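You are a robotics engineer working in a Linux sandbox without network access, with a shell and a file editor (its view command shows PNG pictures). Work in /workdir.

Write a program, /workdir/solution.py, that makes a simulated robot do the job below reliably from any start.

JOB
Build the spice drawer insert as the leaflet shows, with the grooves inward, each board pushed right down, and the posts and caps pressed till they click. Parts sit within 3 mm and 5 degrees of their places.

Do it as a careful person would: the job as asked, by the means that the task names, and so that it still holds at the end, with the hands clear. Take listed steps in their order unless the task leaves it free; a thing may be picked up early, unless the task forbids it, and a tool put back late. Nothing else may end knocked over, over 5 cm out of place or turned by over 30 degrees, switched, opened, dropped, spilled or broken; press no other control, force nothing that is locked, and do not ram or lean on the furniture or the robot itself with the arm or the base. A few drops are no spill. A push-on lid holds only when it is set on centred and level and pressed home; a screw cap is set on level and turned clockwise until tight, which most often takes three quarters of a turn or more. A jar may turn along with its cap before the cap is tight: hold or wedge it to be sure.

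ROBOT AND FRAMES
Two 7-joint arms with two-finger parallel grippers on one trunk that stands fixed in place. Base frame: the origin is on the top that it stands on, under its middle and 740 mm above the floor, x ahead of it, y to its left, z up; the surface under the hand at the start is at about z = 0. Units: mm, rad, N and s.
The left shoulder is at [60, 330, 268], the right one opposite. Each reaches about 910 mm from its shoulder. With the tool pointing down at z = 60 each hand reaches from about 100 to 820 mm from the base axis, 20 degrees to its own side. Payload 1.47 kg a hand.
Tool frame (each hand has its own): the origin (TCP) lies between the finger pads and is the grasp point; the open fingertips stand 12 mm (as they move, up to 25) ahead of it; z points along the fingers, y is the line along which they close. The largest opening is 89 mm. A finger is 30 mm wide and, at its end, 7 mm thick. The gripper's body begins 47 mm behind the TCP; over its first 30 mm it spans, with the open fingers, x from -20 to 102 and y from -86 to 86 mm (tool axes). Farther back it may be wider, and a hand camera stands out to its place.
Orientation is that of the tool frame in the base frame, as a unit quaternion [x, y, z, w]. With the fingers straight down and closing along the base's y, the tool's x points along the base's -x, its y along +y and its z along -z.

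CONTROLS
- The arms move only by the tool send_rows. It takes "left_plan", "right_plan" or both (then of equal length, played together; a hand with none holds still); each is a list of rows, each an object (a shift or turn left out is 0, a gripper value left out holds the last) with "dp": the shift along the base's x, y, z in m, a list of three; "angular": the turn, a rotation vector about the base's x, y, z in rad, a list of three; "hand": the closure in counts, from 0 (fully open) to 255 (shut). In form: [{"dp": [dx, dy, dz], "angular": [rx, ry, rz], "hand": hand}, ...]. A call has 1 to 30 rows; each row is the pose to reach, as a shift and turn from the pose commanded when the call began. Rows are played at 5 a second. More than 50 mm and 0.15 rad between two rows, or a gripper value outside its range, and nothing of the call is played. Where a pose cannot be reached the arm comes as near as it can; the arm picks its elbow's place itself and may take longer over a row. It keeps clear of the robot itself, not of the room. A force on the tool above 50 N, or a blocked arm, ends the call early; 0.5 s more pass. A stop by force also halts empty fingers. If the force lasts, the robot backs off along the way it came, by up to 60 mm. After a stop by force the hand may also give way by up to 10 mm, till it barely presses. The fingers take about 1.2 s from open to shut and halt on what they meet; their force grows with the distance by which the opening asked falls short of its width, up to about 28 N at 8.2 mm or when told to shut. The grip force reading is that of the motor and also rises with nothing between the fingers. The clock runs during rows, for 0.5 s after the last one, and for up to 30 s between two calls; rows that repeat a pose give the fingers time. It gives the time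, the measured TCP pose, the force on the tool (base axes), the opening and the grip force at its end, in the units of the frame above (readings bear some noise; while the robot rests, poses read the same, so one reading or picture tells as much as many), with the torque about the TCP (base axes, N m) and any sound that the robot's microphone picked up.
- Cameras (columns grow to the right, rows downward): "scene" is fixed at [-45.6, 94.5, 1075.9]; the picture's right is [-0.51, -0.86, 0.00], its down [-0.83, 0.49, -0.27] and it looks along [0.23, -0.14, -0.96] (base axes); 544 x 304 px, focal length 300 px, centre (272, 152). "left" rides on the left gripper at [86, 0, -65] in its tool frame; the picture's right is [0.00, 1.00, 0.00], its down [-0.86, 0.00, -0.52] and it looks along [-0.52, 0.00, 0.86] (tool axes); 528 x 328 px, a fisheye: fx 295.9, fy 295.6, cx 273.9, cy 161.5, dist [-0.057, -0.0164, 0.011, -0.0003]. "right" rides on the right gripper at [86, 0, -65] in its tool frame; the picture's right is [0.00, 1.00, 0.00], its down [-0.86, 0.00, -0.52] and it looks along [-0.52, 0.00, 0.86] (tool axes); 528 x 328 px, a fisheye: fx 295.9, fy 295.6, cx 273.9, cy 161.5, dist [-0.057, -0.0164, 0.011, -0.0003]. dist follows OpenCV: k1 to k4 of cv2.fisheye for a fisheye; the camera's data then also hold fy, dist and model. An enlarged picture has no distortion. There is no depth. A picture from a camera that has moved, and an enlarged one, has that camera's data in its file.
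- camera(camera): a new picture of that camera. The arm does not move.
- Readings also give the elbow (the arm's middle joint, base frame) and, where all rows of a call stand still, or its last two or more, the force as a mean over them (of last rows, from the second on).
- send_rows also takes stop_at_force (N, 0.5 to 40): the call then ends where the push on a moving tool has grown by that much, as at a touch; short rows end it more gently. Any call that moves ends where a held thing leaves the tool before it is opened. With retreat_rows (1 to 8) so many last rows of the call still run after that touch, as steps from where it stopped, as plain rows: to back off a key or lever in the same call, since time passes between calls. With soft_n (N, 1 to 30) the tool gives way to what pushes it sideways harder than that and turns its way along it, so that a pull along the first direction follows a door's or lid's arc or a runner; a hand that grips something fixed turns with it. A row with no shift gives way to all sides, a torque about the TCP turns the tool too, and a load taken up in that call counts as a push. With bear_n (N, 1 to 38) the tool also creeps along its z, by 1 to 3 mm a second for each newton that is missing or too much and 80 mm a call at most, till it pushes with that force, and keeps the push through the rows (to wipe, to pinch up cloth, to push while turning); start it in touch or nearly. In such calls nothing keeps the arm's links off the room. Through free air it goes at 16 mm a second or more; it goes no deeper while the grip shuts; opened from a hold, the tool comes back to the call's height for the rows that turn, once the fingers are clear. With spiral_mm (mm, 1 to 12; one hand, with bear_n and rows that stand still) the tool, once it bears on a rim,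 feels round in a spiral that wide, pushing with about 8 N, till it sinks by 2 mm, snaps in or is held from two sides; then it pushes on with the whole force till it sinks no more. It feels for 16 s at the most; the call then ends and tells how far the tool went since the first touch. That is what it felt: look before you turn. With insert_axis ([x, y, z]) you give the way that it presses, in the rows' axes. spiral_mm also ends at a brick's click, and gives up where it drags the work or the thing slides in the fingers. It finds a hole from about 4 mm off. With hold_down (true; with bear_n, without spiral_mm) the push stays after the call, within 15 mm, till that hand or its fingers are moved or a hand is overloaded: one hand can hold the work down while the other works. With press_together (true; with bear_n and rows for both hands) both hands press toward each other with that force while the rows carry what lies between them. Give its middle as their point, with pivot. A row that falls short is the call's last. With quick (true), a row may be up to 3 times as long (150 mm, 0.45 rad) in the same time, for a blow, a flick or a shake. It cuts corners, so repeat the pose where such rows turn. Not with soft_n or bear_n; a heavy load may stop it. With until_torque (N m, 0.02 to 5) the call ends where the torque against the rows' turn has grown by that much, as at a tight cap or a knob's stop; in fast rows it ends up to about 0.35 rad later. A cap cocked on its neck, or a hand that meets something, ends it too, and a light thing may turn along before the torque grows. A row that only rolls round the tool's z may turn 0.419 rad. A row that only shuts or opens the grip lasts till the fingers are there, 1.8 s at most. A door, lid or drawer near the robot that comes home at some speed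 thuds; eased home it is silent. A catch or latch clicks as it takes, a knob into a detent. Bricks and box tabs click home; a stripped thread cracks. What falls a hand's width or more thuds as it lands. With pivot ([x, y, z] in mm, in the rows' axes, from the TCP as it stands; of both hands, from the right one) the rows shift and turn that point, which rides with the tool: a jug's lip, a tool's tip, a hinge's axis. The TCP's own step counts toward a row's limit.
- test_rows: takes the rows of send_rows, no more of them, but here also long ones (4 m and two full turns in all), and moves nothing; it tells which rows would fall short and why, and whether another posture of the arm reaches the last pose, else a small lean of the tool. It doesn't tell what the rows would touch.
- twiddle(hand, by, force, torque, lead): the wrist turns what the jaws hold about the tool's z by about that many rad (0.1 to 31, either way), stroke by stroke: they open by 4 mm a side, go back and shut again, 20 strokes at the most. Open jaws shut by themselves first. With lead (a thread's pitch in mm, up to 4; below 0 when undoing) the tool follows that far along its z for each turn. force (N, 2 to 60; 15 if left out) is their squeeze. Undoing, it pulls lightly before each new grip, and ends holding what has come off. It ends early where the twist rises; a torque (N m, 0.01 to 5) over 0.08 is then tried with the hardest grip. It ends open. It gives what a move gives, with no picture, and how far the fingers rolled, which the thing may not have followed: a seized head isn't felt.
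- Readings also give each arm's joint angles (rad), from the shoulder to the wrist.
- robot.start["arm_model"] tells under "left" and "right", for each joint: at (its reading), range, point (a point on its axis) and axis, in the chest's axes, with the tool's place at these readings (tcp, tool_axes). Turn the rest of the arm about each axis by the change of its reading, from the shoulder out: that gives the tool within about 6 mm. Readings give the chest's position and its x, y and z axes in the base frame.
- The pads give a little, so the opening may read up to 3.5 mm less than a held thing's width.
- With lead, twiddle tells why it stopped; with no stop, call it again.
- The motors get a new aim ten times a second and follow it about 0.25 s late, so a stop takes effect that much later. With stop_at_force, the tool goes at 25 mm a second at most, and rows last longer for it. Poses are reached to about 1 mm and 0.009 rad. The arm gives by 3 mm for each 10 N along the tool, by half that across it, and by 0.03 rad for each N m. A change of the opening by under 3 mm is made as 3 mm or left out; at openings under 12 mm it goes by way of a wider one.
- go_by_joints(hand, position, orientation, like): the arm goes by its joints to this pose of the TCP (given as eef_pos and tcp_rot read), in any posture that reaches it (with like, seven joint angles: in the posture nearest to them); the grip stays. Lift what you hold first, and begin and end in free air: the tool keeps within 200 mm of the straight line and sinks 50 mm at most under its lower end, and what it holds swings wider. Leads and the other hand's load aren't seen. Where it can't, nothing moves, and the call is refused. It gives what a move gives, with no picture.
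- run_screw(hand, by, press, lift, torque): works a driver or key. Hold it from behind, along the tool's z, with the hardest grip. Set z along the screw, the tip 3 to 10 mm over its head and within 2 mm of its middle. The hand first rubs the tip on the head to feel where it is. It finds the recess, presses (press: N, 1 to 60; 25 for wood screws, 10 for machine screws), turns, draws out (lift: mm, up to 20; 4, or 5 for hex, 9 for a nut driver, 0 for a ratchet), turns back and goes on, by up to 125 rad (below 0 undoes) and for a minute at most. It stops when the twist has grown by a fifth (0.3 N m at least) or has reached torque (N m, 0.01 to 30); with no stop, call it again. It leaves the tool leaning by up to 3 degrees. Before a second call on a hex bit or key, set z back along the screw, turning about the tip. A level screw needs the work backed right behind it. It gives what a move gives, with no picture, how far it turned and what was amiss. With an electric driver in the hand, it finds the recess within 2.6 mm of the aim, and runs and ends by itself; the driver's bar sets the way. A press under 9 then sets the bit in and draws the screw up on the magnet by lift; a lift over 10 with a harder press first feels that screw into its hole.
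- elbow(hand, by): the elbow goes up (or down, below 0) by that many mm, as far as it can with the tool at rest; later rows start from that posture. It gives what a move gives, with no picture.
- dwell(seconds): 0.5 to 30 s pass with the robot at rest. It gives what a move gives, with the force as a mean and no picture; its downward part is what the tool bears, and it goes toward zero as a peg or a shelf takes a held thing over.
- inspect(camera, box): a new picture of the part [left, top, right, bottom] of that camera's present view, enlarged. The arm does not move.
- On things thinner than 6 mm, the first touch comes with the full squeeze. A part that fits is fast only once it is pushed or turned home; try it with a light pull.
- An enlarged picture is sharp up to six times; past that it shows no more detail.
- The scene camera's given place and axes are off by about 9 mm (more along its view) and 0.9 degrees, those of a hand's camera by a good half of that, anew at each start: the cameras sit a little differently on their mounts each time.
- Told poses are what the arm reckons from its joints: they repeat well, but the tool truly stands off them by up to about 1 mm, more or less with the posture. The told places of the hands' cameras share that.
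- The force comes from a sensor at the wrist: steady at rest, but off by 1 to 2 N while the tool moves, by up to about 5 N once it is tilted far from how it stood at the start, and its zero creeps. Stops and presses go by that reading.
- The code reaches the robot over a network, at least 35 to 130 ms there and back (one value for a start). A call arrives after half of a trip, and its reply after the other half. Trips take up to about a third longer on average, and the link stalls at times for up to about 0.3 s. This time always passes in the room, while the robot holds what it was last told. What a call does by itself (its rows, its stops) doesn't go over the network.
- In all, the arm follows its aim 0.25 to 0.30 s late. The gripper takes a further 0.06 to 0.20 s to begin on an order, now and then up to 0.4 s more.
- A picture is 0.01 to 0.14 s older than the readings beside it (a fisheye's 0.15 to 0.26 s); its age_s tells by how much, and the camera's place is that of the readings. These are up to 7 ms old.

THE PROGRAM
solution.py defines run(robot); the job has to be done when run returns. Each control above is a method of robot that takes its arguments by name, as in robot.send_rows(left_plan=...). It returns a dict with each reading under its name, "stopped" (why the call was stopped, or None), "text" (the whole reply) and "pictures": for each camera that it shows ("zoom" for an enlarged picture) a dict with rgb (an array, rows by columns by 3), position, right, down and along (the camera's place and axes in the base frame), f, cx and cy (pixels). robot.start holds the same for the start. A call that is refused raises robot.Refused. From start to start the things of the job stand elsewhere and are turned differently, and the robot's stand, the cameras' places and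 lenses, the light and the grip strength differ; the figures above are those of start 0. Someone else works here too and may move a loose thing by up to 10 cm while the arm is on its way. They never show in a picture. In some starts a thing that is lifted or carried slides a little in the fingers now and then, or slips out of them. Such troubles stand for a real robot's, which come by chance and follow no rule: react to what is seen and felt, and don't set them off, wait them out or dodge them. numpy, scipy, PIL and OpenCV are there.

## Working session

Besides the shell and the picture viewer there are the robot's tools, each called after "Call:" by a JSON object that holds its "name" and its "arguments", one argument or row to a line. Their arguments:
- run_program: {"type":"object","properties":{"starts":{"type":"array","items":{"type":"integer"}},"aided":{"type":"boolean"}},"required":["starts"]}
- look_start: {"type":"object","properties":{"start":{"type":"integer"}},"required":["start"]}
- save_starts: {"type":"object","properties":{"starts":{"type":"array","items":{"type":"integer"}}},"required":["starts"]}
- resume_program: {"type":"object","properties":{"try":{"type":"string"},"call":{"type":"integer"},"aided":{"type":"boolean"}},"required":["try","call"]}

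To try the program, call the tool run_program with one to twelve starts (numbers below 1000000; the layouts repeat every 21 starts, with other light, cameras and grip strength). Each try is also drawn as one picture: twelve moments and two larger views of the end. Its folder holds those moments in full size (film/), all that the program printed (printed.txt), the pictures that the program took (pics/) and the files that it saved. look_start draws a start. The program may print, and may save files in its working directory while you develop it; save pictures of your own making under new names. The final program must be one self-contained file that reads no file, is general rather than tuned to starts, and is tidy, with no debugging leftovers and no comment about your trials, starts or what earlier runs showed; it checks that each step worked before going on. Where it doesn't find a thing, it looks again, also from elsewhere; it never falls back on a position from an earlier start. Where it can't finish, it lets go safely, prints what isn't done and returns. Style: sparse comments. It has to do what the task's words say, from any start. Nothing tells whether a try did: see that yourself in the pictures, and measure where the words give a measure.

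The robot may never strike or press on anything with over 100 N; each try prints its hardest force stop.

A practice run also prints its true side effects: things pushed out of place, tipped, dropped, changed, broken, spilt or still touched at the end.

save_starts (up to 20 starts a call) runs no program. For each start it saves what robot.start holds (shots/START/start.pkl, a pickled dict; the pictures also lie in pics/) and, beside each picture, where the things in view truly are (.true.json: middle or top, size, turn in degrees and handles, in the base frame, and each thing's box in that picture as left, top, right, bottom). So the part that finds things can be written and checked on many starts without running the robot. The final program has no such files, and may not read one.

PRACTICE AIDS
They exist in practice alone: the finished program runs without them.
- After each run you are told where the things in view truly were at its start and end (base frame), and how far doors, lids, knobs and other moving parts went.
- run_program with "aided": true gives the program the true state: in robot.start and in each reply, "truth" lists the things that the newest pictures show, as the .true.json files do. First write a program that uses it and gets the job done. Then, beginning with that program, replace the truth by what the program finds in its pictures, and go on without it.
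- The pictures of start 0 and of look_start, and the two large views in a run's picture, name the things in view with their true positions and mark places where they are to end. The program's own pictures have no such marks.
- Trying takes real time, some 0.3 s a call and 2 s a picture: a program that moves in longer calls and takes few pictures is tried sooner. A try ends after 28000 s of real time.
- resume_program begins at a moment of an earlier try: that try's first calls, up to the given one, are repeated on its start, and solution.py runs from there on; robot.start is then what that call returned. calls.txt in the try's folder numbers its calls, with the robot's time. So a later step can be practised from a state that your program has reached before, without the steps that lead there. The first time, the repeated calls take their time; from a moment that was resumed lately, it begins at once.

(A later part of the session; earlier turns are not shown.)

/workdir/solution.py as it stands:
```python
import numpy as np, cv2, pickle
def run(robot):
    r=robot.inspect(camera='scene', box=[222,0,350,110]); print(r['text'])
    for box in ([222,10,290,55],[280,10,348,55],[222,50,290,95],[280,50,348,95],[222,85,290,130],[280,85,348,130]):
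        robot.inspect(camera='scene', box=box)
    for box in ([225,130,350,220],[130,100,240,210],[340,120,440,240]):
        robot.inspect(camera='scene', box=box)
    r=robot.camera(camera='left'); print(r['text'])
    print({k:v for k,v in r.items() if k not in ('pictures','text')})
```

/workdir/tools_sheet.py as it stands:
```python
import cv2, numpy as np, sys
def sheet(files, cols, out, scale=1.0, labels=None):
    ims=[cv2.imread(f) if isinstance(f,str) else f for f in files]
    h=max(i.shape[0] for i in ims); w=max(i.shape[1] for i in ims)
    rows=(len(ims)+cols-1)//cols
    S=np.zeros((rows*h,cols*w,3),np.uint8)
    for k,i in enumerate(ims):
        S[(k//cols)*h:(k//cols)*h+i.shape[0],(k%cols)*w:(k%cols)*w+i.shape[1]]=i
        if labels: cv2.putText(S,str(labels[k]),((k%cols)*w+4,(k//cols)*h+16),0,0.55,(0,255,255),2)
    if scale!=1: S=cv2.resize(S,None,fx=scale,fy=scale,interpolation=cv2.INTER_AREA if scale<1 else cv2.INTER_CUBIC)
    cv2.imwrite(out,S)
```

Call:
{"name": "run_program", "arguments": {
  "starts": [9],
  "aided": true
}}

```text
start 9: the program ran to its end; ended at 1 s after 11 calls; force stops 0; side effects: none; picture: runs/003_start9/film.png
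truly, at the start (base frame, mm): insert base middle [316.0, -186.0, 6.0], turned 105.0 degrees; long side middle [310.0, 55.0, 28.0], turned 0.0 degrees; short side middle [275.0, -380.0, 28.0], turned 0.0 degrees; long divider middle [310.0, 125.0, 25.0], turned 0.0 degrees; long side middle [310.0, 20.0, 28.0], turned 0.0 degrees; short side middle [275.0, -415.0, 28.0], turned -180.0 degrees; long divider middle [310.0, 90.0, 25.0], turned 0.0 degrees; short divider middle [275.0, -450.0, 25.0], turned 0.0 degrees; short divider middle [275.0, -485.0, 25.0], turned 0.0 degrees; short divider middle [275.0, -520.0, 25.0], turned 0.0 degrees; corner post middle [71.0, 114.0, 11.0], turned -120.0 degrees; post cap middle [290.0, -656.0, 8.0], turned -126.0 degrees; corner post middle [140.0, 248.0, 11.0], turned 32.0 degrees; post cap middle [125.0, -465.0, 8.0], turned -124.0 degrees; corner post middle [268.0, 271.0, 11.0], turned 175.0 degrees; post cap middle [401.0, -490.0, 8.0], turned -79.0 degrees
truly, at the end (base frame, mm): insert base middle [316.0, -186.0, 6.0], turned 105.0 degrees; long side middle [310.0, 55.0, 28.0], turned 0.0 degrees; short side middle [275.0, -380.0, 28.0], turned 0.0 degrees; long divider middle [310.0, 125.0, 25.0], turned 0.0 degrees; long side middle [310.0, 20.0, 28.0], turned 0.0 degrees; short side middle [275.0, -415.0, 28.0], turned -180.0 degrees; long divider middle [310.0, 90.0, 25.0], turned 0.0 degrees; short divider middle [275.0, -450.0, 25.0], turned 0.0 degrees; short divider middle [275.0, -485.0, 25.0], turned 0.0 degrees; short divider middle [275.0, -520.0, 25.0], turned 0.0 degrees; corner post middle [71.0, 114.0, 11.0], turned -120.0 degrees; post cap middle [290.0, -656.0, 8.0], turned -126.0 degrees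; corner post middle [140.0, 248.0, 11.0], turned 32.0 degrees; post cap middle [125.0, -465.0, 8.0], turned -124.0 degrees; corner post middle [268.0, 271.0, 11.0], turned 175.0 degrees; post cap middle [401.0, -490.0, 8.0], turned -79.0 degrees
2.76 times; it has an f, cx and cy of its own
taken
{'stopped': None, 'taken': '', 'truth': [{'name': 'insert base', 'centre': [316.0, -186.0, 6.0], 'size': [300.0, 220.0, 12.0], 'yaw': 105.0, 'tilt': 0, 'foot_top_z': [0.0, 12.0]}, {'name': 'long side', 'centre': [310.0, 55.0, 28.0], 'size': [256.0, 8.0, 55.0], 'yaw': 0.0, 'tilt': 0, 'foot_top_z': [0.0, 55.0]}, {'name': 'short side', 'centre': [275.0, -380.0, 28.0], 'size': [176.0, 8.0, 55.0], 'yaw': 0.0, 'tilt': 0, 'foot_top_z': [0.0, 55.0]}, {'name': 'long divider', 'centre': [310.0, 125.0, 25.0], 'size': [266.0, 5.0, 50.0], 'yaw': 0.0, 'tilt': 0, 'foot_top_z': [0.0, 50.0]}, {'name': 'long side', 'centre': [310.0, 20.0, 28.0], 'size': [256.0, 8.0, 55.0], 'yaw': 0.0, 'tilt': 0, 'foot_top_z': [0.0, 55.0]}, {'name': 'short side', 'centre': [275.0, -415.0, 28.0], 'size': [176.0, 8.0, 55.0], 'yaw': -180.0, 'tilt': 0, 'foot_top_z': [0.0, 55.0]}, {'name': 'long divider', 'centre': [310.0, 90.0, 25.0], 'size': [266.0, 5.0, 50.0], 'yaw': 0.0, 'tilt': 0, 'foot_top_z': [0.0, 50.0]}, {'name': 'short divider', 'centre': [275.0, -450.0, 25.0], 'size': [186.0, 5.0, 50.0], 'yaw': 0.0, 'tilt': 0, 'foot_top_z': [0.0, 50.0]}, {'name': 'short divider', 'centre': [275.0, -485.0, 25.0], 'size': [186.0, 5.0, 50.0], 'yaw': 0.0, 'tilt': 0, 'foot_top_z': [0.0, 50.0]}, {'name': 'short divider', 'centre': [275.0, -520.0, 25.0], 'size': [186.0, 5.0, 50.0], 'yaw': 0.0, 'tilt': 0, 'foot_top_z': [0.0, 50.0]}, {'name': 'corner post', 'centre': [71.0, 114.0, 11.0], 'size': [22.0, 22.0, 75.0], 'yaw': -120.0, 'tilt':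 90, 'foot_top_z': [0.0, 22.0]}, {'name': 'post cap', 'centre': [290.0, -656.0, 8.0], 'size': [27.0, 27.0, 15.0], 'yaw': -126.0, 'tilt': 0, 'foot_top_z': [0.0, 15.0]}, {'name': 'corner post', 'centre': [140.0, 248.0, 11.0], 'size': [22.0, 22.0, 75.0], 'yaw': 32.0, 'tilt': 90, 'foot_top_z': [0.0, 22.0]}, {'name': 'post cap', 'centre': [125.0, -465.0, 8.0], 'size': [27.0, 27.0, 15.0], 'yaw': -124.0, 'tilt': 0, 'foot_top_z': [0.0, 15.0]}, {'name': 'corner post', 'centre': [268.0, 271.0, 11.0], 'size': [22.0, 22.0, 75.0], 'yaw': 175.0, 'tilt': 90, 'foot_top_z': [0.0, 22.0]}, {'name': 'post cap', 'centre': [401.0, -490.0, 8.0], 'size': [27.0, 27.0, 15.0], 'yaw': -79.0, 'tilt': 0, 'foot_top_z': [0.0, 15.0]}]}
```

```bash
cd /workdir; ls -R runs/003_start9; cat runs/003_start9/printed.txt | head -5; cat runs/003_start9/calls.txt; cat runs/003_start9/pics/001*.json; python3 -c "
from tools_sheet import *
import glob
f=sorted(glob.glob('runs/003_start9/pics/*zoom.png'))
print([cv2.imread(x).shape for x in f])
sheet(f[1:7],2,'tmp/s1.png')
sheet(f[7:10],3,'tmp/s2.png')
"
```

```text
runs/003_start9:
calls.txt
film
film.png
pics
printed.txt
solution.py

runs/003_start9/film:
00_0s.png
01_0s.png
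02_0s.png
03_0s.png
04_0s.png
05_0s.png
06_1s.png
07_1s.png
08_1s.png
09_1s.png
10_1s.png
11_1s.png

runs/003_start9/pics:
000_left.json
000_left.png
000_right.json
000_right.png
000_scene.json
000_scene.png
001_zoom.json
001_zoom.png
002_zoom.json
002_zoom.png
003_zoom.json
003_zoom.png
004_zoom.json
004_zoom.png
005_zoom.json
005_zoom.png
006_zoom.json
006_zoom.png
007_zoom.json
007_zoom.png
008_zoom.json
008_zoom.png
009_zoom.json
009_zoom.png
010_zoom.json
010_zoom.png
011_left.json
011_left.png
2.76 times; it has an f, cx and cy of its own
taken
{'stopped': None, 'taken': '', 'truth': [{'name': 'insert base', 'centre': [316.0, -186.0, 6.0], 'size': [300.0, 220.0, 12.0], 'yaw': 105.0, 'tilt': 0, 'foot_top_z': [0.0, 12.0]}, {'name': 'long side', 'centre': [310.0, 55.0, 28.0], 'size': [256.0, 8.0, 55.0], 'yaw': 0.0, 'tilt': 0, 'foot_top_z': [0.0, 55.0]}, {'name': 'short side', 'centre': [275.0, -380.0, 28.0], 'size': [176.0, 8.0, 55.0], 'yaw': 0.0, 'tilt': 0, 'foot_top_z': [0.0, 55.0]}, {'name': 'long divider', 'centre': [310.0, 125.0, 25.0], 'size': [266.0, 5.0, 50.0], 'yaw': 0.0, 'tilt': 0, 'foot_top_z': [0.0, 50.0]}, {'name': 'long side', 'centre': [310.0, 20.0, 28.0], 'size': [256.0, 8.0, 55.0], 'yaw': 0.0, 'tilt': 0, 'foot_top_z': [0.0, 55.0]}, {'name': 'short side', 'centre': [275.0, -415.0, 28.0], 'size': [176.0, 8.0, 55.0], 'yaw': -180.0, 'tilt': 0, 'foot_top_z': [0.0, 55.0]}, {'name': 'long divider', 'centre': [310.0, 90.0, 25.0], 'size': [266.0, 5.0, 50.0], 'yaw': 0.0, 'tilt': 0, 'foot_top_z': [0.0, 50.0]}, {'name': 'short divider', 'centre': [275.0, -450.0, 25.0], 'size': [186.0, 5.0, 50.0], 'yaw': 0.0, 'tilt': 0, 'foot_top_z': [0.0, 50.0]}, {'name': 'short divider', 'centre': [275.0, -485.0, 25.0], 'size': [186.0, 5.0, 50.0], 'yaw': 0.0, 'tilt': 0, 'foot_top_z':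 [0.0, 50.0]}, {'name': 'short divider', 'centre': [275.0, -520.0, 25.0], 'size': [186.0, 5.0, 50.0], 'yaw': 0.0, 'tilt': 0, 'foot_top_z': [0.0, 50.0]}, {'name': 'corner post', 'centre': [71.0, 114.0, 11.0], 'size': [22.0, 22.0, 75.0], 'yaw': -120.0, 'tilt': 90, 'foot_top_z': [0.0, 22.0]}, {'name': 'post cap', 'centre': [290.0, -656.0, 8.0], 'size': [27.0, 27.0, 15.0], 'yaw': -126.0, 'tilt': 0, 'foot_top_z': [0.0, 15.0]}, {'name': 'corner post', 'centre': [140.0, 248.0, 11.0], 'size': [22.0, 22.0, 75.0], 'yaw': 32.0, 'tilt': 90, 'foot_top_z': [0.0, 22.0]}, {'name': 'post cap', 'centre': [125.0, -465.0, 8.0], 'size': [27.0, 27.0, 15.0], 'yaw': -124.0, 'tilt': 0, 'foot_top_z': [0.0, 15.0]}, {'name': 'corner post', 'centre': [268.0, 271.0, 11.0], 'size': [22.0, 22.0, 75.0], 'yaw': 175.0, 'tilt': 90, 'foot_top_z': [0.0, 22.0]}, {'name': 'post cap', 'centre': [401.0, -490.0, 8.0], 'size': [27.0, 27.0, 15.0], 'yaw': -79.0, 'tilt': 0, 'foot_top_z': [0.0, 15.0]}]}
1 0.1 s inspect
2 0.1 s inspect
3 0.1 s inspect
4 0.2 s inspect
5 0.2 s inspect
6 0.3 s inspect
7 0.3 s inspect
8 0.4 s inspect
9 0.4 s inspect
10 0.5 s inspect
11 0.5 s camera
{"position": [-140.3, -229.2, 1101.5], "right": [0.201, -0.9796, 0.0], "down": [-0.8909, -0.1828, -0.4158], "along": [0.4073, 0.0836, -0.9095], "f": 1154.1, "cx": 233.3, "cy": 420.1, "age_s": 0.081}[(304, 544, 3), (304, 544, 3), (304, 544, 3), (304, 544, 3), (304, 544, 3), (304, 544, 3), (304, 544, 3), (304, 544, 3), (304, 544, 3), (304, 544, 3)]
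```

View /workdir/runs/003_start9/film.png

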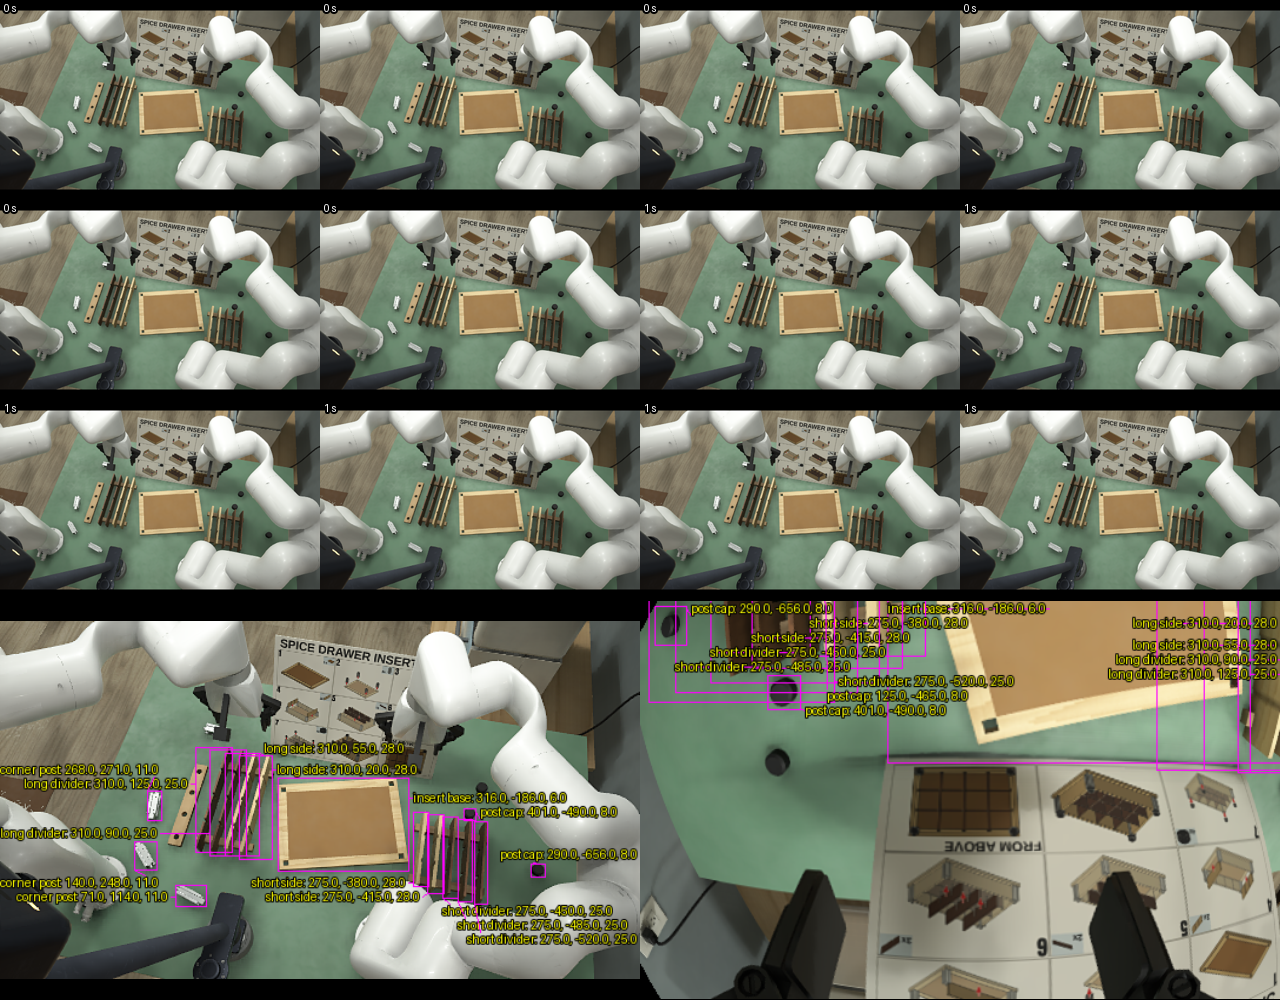

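View /workdir/tmp/s1.png

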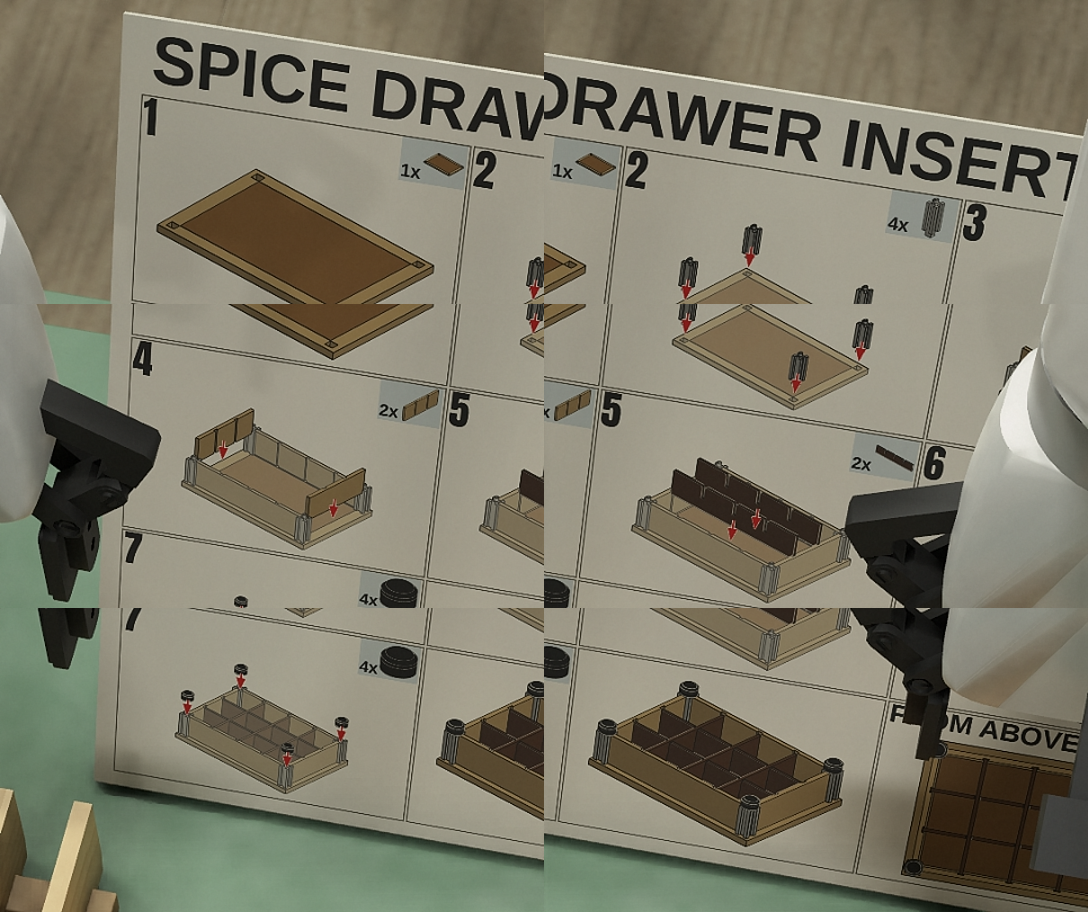

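View /workdir/tmp/s2.png

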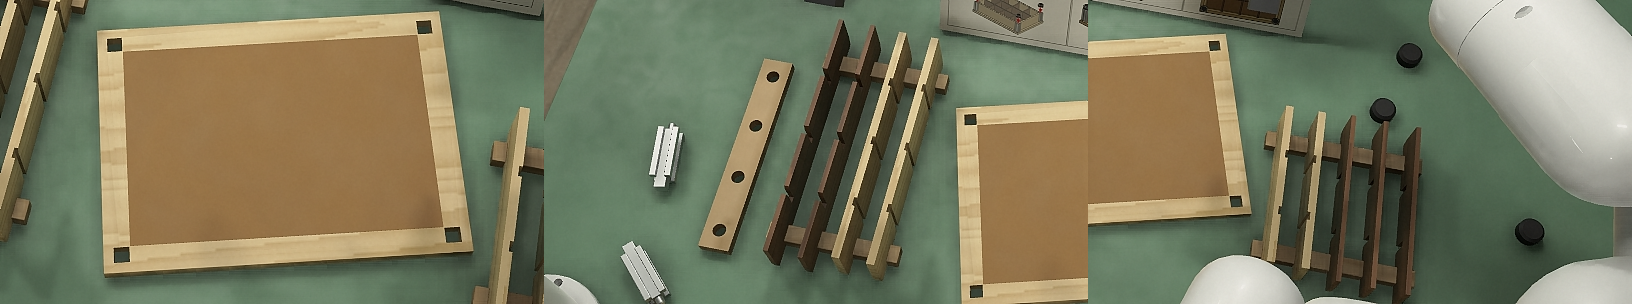

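```bash
cd /workdir; mkdir -p exp; cat > exp/lib0.py <<'E'
import numpy as np, cv2, pickle, time
from scipy.spatial.transform import Rotation as Rot
np.set_printoptions(precision=2, suppress=True, linewidth=200)
DOWN=np.diag([-1.,1,-1])
def rz(a): return Rot.from_euler('z',a,degrees=True).as_matrix()
def ry(a): return Rot.from_euler('y',a,degrees=True).as_matrix()
def rx(a): return Rot.from_euler('x',a,degrees=True).as_matrix()
class Bot:
    def __init__(s,robot):
        s.r=robot; s.last=robot.start; s.cmd={}; s.log=[]
        for h in ('left','right'): s.cmd[h]=s.pose(h)
    def pose(s,h): return np.array(s.last[h+'_eef_pos'],float), Rot.from_quat(s.last[h+'_tcp_rot']).as_matrix()
    def move(s,h,p,R=None,hand=None,step=40,astep=0.13,hold=0,**kw):
        while True:
            p0,R0=s.cmd[h]
            if R is None: R=R0
            d=np.array(p,float)-p0; w=Rot.from_matrix(R@R0.T).as_rotvec()
            n=max(1,int(np.ceil(max(np.linalg.norm(d)/step,np.linalg.norm(w)/astep))))
            m=min(n,30-hold)
            rows=[{'dp':list(d*k/n/1000),'angular':list(w*k/n)} for k in list(range(1,m+1))+[m]*hold]
            if hand is not None:
                for r in rows: r['hand']=hand
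            r=s.r.send_rows(**{h+'_plan':rows},**kw); s.last=r
            s.cmd[h]=(p0+d*m/n, Rot.from_rotvec(w*m/n).as_matrix()@R0)
            if r['stopped']:
                print('STOP',r['stopped']); s.cmd[h]=s.pose(h); return r
            if m==n: return r
    def snap(s,h,tag,boxes=()):
        r=s.r.camera(camera=h); s.keep(tag,r['pictures'][h],h)
        for i,b in enumerate(boxes):
            r=s.r.inspect(camera=h,box=[int(x) for x in b]); s.keep(tag+'_z%d'%i,r['pictures']['zoom'],h)
    def keep(s,tag,pic,h):
        pickle.dump(dict(pic=pic,pose=s.pose(h) if h!='scene' else None,hand=h),open(tag+'.pkl','wb'))
        cv2.imwrite(tag+'.png',pic['rgb'][...,::-1])
def aim(pt,R,dist,off=0):
    # TCP pose so that camera axis passes through pt at dist
    cam=np.array([86,0,-65.]); a=np.radians(31.1+off); al=np.array([-np.sin(a),0,np.cos(a)])
    return np.array(pt,float)-R@(cam+dist*al)
E
cat exp/lib0.py > solution.py; cat >> solution.py <<'E'
def run(robot):
    b=Bot(robot)
    t=time.time()
    # standing post at 320,190 ; lying at 190,273
    r=b.move('left',aim([320,190,70],DOWN,190,-10),DOWN); print(r['text'], list(r.keys()), list(r.get('pictures',{}).keys()), time.time()-t, b.cmd['left'][0])
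    b.snap('left','a_stand',[[224,70,324,190]])
    b.move('left',aim([320,190,70],DOWN,150,-27),DOWN)
    b.snap('left','b_standtop',[[224,0,324,70]])
    R=ry(31)@DOWN
    b.move('left',[330,273,200],R)
    b.move('left',aim([190,273,11],R,210),R)
    b.snap('left','c_lying',[[194,90,354,240]])
    R=rz(-60)@DOWN
    b.move('left',[260,273,200],R)
    b.move('left',aim([190,273,11],R,200),R)
    b.snap('left','d_lying',[[194,90,354,240]])
    b.move('left',[330,70,250],DOWN)
    b.move('left',[330,70,130],DOWN)
    b.snap('left','e_rack',[[174,0,374,160]])
    R=rz(-90)@DOWN
    b.move('left',[310,110,130],R)
    b.snap('left','f_rack',[[174,0,374,160]])
    b.move('left',[380,200,280],DOWN)
    b.move('right',[300,-450,250],DOWN)
    b.move('right',[280,-450,130],DOWN)
    b.snap('right','g_rack',[[174,0,374,160]])
    b.move('right',[275,-510,130],rz(90)@DOWN)
    b.snap('right','h_rack',[[174,0,374,160]])
    b.move('right',aim([316,-585,8],DOWN,200),DOWN)
    b.snap('right','i_cap',[[224,120,324,200]])
    b.move('right',[280,-300,250],DOWN)
    r=b.move('right',[280,-197,200],DOWN)
    b.snap('right','j_base')
    print(r['text'],time.time()-t)
E
```

```text
(no output)
```

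Call:
{"name": "run_program", "arguments": {
  "starts": [0]
}}

```text
start 0: the program ran to its end; ended at 36 s after 35 calls; force stops 0; side effects: none; picture: runs/004_start0/film.png
truly, at the start (base frame, mm): insert base middle [328.0, -197.0, 6.0], turned -93.0 degrees; long side middle [310.0, 55.0, 28.0], turned 0.0 degrees; short side middle [275.0, -380.0, 28.0], turned 0.0 degrees; long divider middle [310.0, 125.0, 25.0], turned 0.0 degrees; long side middle [310.0, 20.0, 28.0], turned 0.0 degrees; short side middle [275.0, -415.0, 28.0], turned -180.0 degrees; long divider middle [310.0, 90.0, 25.0], turned 0.0 degrees; short divider middle [275.0, -450.0, 25.0], turned 0.0 degrees; short divider middle [275.0, -485.0, 25.0], turned 0.0 degrees; short divider middle [275.0, -520.0, 25.0], turned 0.0 degrees; corner post middle [59.0, 183.0, 11.0], turned 180.0 degrees; post cap middle [190.0, -614.0, 8.0], turned 159.0 degrees; corner post middle [190.0, 273.0, 11.0], turned -7.0 degrees; post cap middle [262.0, -566.0, 8.0], turned -88.0 degrees; corner post middle [320.0, 190.0, 39.0], turned -90.0 degrees; post cap middle [316.0, -585.0, 8.0], turned -41.0 degrees
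truly, at the end (base frame, mm): insert base middle [328.0, -197.0, 6.0], turned -93.0 degrees; long side middle [310.0, 55.0, 28.0], turned 0.0 degrees; short side middle [275.0, -380.0, 28.0], turned 0.0 degrees; long divider middle [310.0, 125.0, 25.0], turned 0.0 degrees; long side middle [310.0, 20.0, 28.0], turned 0.0 degrees; short side middle [275.0, -415.0, 28.0], turned -180.0 degrees; long divider middle [310.0, 90.0, 25.0], turned 0.0 degrees; short divider middle [275.0, -450.0, 25.0], turned 0.0 degrees; short divider middle [275.0, -485.0, 25.0], turned 0.0 degrees; short divider middle [275.0, -520.0, 25.0], turned 0.0 degrees; corner post middle [59.0, 183.0, 11.0], turned 180.0 degrees; post cap middle [190.0, -614.0, 8.0], turned 159.0 degrees; corner post middle [190.0, 273.0, 11.0], turned -7.0 degrees; post cap middle [262.0, -566.0, 8.0], turned -88.0 degrees; corner post middle [320.0, 190.0, 39.0], turned -90.0 degrees; post cap middle [316.0, -585.0, 8.0], turned -41.0 degrees
t: 1.6
left_eef_pos: [337.3, 189.9, 182.5]
left_tcp_rot: [0.0, 1.0, -0.001, 0.0]
left_ft_force: [-0.1, 0.1, -0.2]
left_wrist_torque: [-0.01, -0.01, 0.0]
left_grip_width: 88.7
left_grip_force: 0.1
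left_joint angles: [0.604, -0.508, -0.131, 2.646, -0.073, 0.998, -2.613]
left_elbow: [-16.0, 391.2, 549.0]
right_eef_pos: [401.2, -231.0, 297.4]
right_tcp_rot: [0.001, 1.0, 0.0, 0.001]
right_ft_force: [0.0, 0.1, 0.0]
right_wrist_torque: [-0.02, 0.0, 0.0]
right_grip_width: 88.7
right_grip_force: 0.0
right_joint angles: [1.339, -0.672, -0.798, 2.224, -0.466, 1.438, -2.41]
right_elbow: [61.0, -488.0, 520.0]
left joints allow a turn about the tool's z of: [1.396, -6.283]
chest position: [-0.0, -0.0, 267.8]
chest axes: [[1.0, 0.0, 0.0], [0.0, 1.0, 0.0], [0.0, 0.0, 1.0]] ['stopped', 'text', 't', 'left_eef_pos', 'left_tcp_rot', 'left_ft_force', 'left_wrist_torque', 'left_grip_width', 'left_grip_force', 'left_joint angles', 'left_elbow', 'right_eef_pos', 'right_tcp_rot', 'right_ft_force', 'right_wrist_torque', 'right_grip_width', 'right_grip_force', 'right_joint angles', 'right_elbow', "left joints allow a turn about the tool's z of", 'chest position', 'chest axes', 'pictures'] [] 1.0973198413848877 [337.6  190.   182.26]
t: 36.1
left_eef_pos: [379.8, 200.0, 280.1]
left_tcp_rot: [0.001, 1.0, 0.0, 0.0]
left_ft_force: [0.1, 0.1, -0.1]
left_wrist_torque: [-0.02, 0.01, 0.0]
left_grip_width: 88.7
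left_grip_force: 0.2
left_joint angles: [1.887, -1.134, -0.932, 2.241, -0.829, 1.731, -1.946]
left_elbow: [179.0, 557.1, 420.1]
right_eef_pos: [285.0, -154.3, 201.2]
right_tcp_rot: [0.519, 0.854, -0.001, -0.003]
right_ft_force: [0.1, 0.2, 0.3]
right_wrist_torque: [-0.01, 0.01, 0.01]
right_grip_width: 88.7
right_grip_force: 0.0
right_joint angles: [1.538, -0.873, -0.747, 2.637, -0.569, 1.276, -0.864]
right_elbow: [89.1, -531.0, 485.9]
right joints allow a turn about the tool's z of: [5.236, -2.793]
chest position: [-0.0, -0.0, 267.8]
chest axes: [[1.0, 0.0001, 0.0], [-0.0001, 1.0, 0.0], [0.0, 0.0, 1.0]] 38.7037079334259
```

```bash
cd /workdir/runs/004_start0; ls; cat calls.txt; python3 - <<'E'
import pickle,glob,numpy as np
from scipy.spatial.transform import Rotation as Rot
np.set_printoptions(precision=3,suppress=True)
for f in sorted(glob.glob('*.pkl')):
    d=pickle.load(open(f,'rb')); p=d['pic']
    print(f,d['pose'][0],Rot.from_matrix(d['pose'][1]).as_quat(),p['rgb'].shape,p['f'],p['cx'],p['cy'],p['along'],p.get('model'))
E
cd /workdir; python3 -c "
from tools_sheet import *
import glob
f=sorted(glob.glob('runs/004_start0/[a-d]_*.png'))
sheet(f,2,'tmp/s1.png')
f=sorted(glob.glob('runs/004_start0/[e-j]_*.png'))
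sheet(f,3,'tmp/s2.png')
"
```

```text
a_stand.pkl
a_stand.png
a_stand_z0.pkl
a_stand_z0.png
b_standtop.pkl
b_standtop.png
b_standtop_z0.pkl
b_standtop_z0.png
c_lying.pkl
c_lying.png
c_lying_z0.pkl
c_lying_z0.png
calls.txt
d_lying.pkl
d_lying.png
d_lying_z0.pkl
d_lying_z0.png
e_rack.pkl
e_rack.png
e_rack_z0.pkl
e_rack_z0.png
f_rack.pkl
f_rack.png
f_rack_z0.pkl
f_rack_z0.png
film
film.png
g_rack.pkl
g_rack.png
g_rack_z0.pkl
g_rack_z0.png
h_rack.pkl
h_rack.png
h_rack_z0.pkl
h_rack_z0.png
i_cap.pkl
i_cap.png
i_cap_z0.pkl
i_cap_z0.png
j_base.pkl
j_base.png
pics
printed.txt
solution.py
1 1.6 s send_rows
2 1.7 s camera
3 1.8 s inspect
4 3.1 s send_rows
5 3.2 s camera
6 3.3 s inspect
7 5.1 s send_rows
8 6.6 s send_rows
9 6.7 s camera
10 6.8 s inspect
11 9.3 s send_rows
12 10.5 s send_rows
13 10.6 s camera
14 10.8 s inspect
15 13.4 s send_rows
16 14.7 s send_rows
17 14.8 s camera
18 14.9 s inspect
19 18.2 s send_rows
20 18.3 s camera
21 18.4 s inspect
22 21.7 s send_rows
23 24.6 s send_rows
24 26.8 s send_rows
25 26.9 s camera
26 27.0 s inspect
27 28.7 s send_rows
28 28.8 s camera
29 28.9 s inspect
30 32.4 s send_rows
31 32.5 s camera
32 32.6 s inspect
33 34.9 s send_rows
34 36.1 s send_rows
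35 36.2 s camera
a_stand.pkl [337.3 189.9 182.5] [ 0.     1.    -0.001  0.   ] (328, 528, 3) 295.9 273.9 161.5 [ 0.516 -0.001 -0.857] fisheye
a_stand_z0.pkl [337.3 189.9 182.5] [ 0.     1.    -0.001  0.   ] (528, 528, 3) 1246.0 263.5 405.8 [ 0.516 -0.    -0.857] None
b_standtop.pkl [395.3 190.5 154.6] [-0.001  1.     0.    -0.001] (328, 528, 3) 295.9 273.9 161.5 [ 0.515  0.001 -0.857] fisheye
b_standtop_z0.pkl [395.3 190.5 154.6] [-0.001  1.     0.    -0.001] (528, 528, 3) 1351.5 263.2 908.1 [ 0.515  0.001 -0.857] None
c_lying.pkl [229.9 272.5 121. ] [ 0.     0.964  0.002 -0.266] (328, 528, 3) 295.9 273.9 161.5 [ 0.003  0.003 -1.   ] fisheye
c_lying_z0.pkl [229.9 272.5 121. ] [ 0.     0.964  0.002 -0.266] (528, 528, 3) 920.8 263.4 251.8 [ 0.003  0.003 -1.   ] None
d_lying.pkl [180.8 287.6 116.9] [ 0.501  0.866 -0.001  0.002] (328, 528, 3) 295.9 273.9 161.5 [ 0.259 -0.45  -0.855] fisheye
d_lying_z0.pkl [180.8 287.6 116.9] [ 0.501  0.866 -0.001  0.002] (528, 528, 3) 920.8 263.4 251.8 [ 0.258 -0.45  -0.855] None
e_rack.pkl [329.5  70.  130.2] [0.001 1.    0.001 0.001] (328, 528, 3) 295.9 273.9 161.5 [ 0.518  0.001 -0.855] fisheye
e_rack_z0.pkl [329.5  70.  130.2] [0.001 1.    0.001 0.001] (528, 528, 3) 646.5 263.5 478.9 [ 0.519  0.001 -0.855] None
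f_rack.pkl [309.8 109.9 130. ] [ 0.706  0.708 -0.002  0.001] (328, 528, 3) 295.9 273.9 161.5 [-0.001 -0.519 -0.855] fisheye
f_rack_z0.pkl [309.8 109.9 130. ] [ 0.706  0.708 -0.002  0.001] (528, 528, 3) 646.5 263.5 478.9 [-0.    -0.518 -0.855] None
g_rack.pkl [ 281.  -450.4  130.3] [0.001 1.    0.    0.001] (328, 528, 3) 295.9 273.9 161.5 [ 0.517 -0.    -0.856] fisheye
g_rack_z0.pkl [ 281.  -450.4  130.3] [0.001 1.    0.    0.001] (528, 528, 3) 646.5 263.5 478.9 [ 0.517 -0.    -0.856] None
h_rack.pkl [ 279.6 -467.2  130.7] [-0.237  0.972 -0.002 -0.003] (328, 528, 3) 295.9 273.9 161.5 [ 0.453  0.234 -0.86 ] fisheye
h_rack_z0.pkl [ 279.6 -467.2  130.7] [-0.237  0.972 -0.002 -0.003] (528, 528, 3) 646.5 263.5 478.9 [ 0.453  0.233 -0.86 ] None
i_cap.pkl [ 303.2 -542.4  115.5] [ 0.52   0.854  0.001 -0.004] (328, 528, 3) 295.9 273.9 161.5 [ 0.234 -0.454 -0.86 ] fisheye
i_cap_z0.pkl [ 303.2 -542.4  115.5] [ 0.52   0.854  0.001 -0.004] (528, 528, 3) 1532.6 263.4 272.0 [ 0.234 -0.454 -0.86 ] None
j_base.pkl [ 285.  -154.3  201.2] [ 0.519  0.855 -0.001 -0.003] (328, 528, 3) 295.9 273.9 161.5 [ 0.234 -0.456 -0.859] fisheye
```

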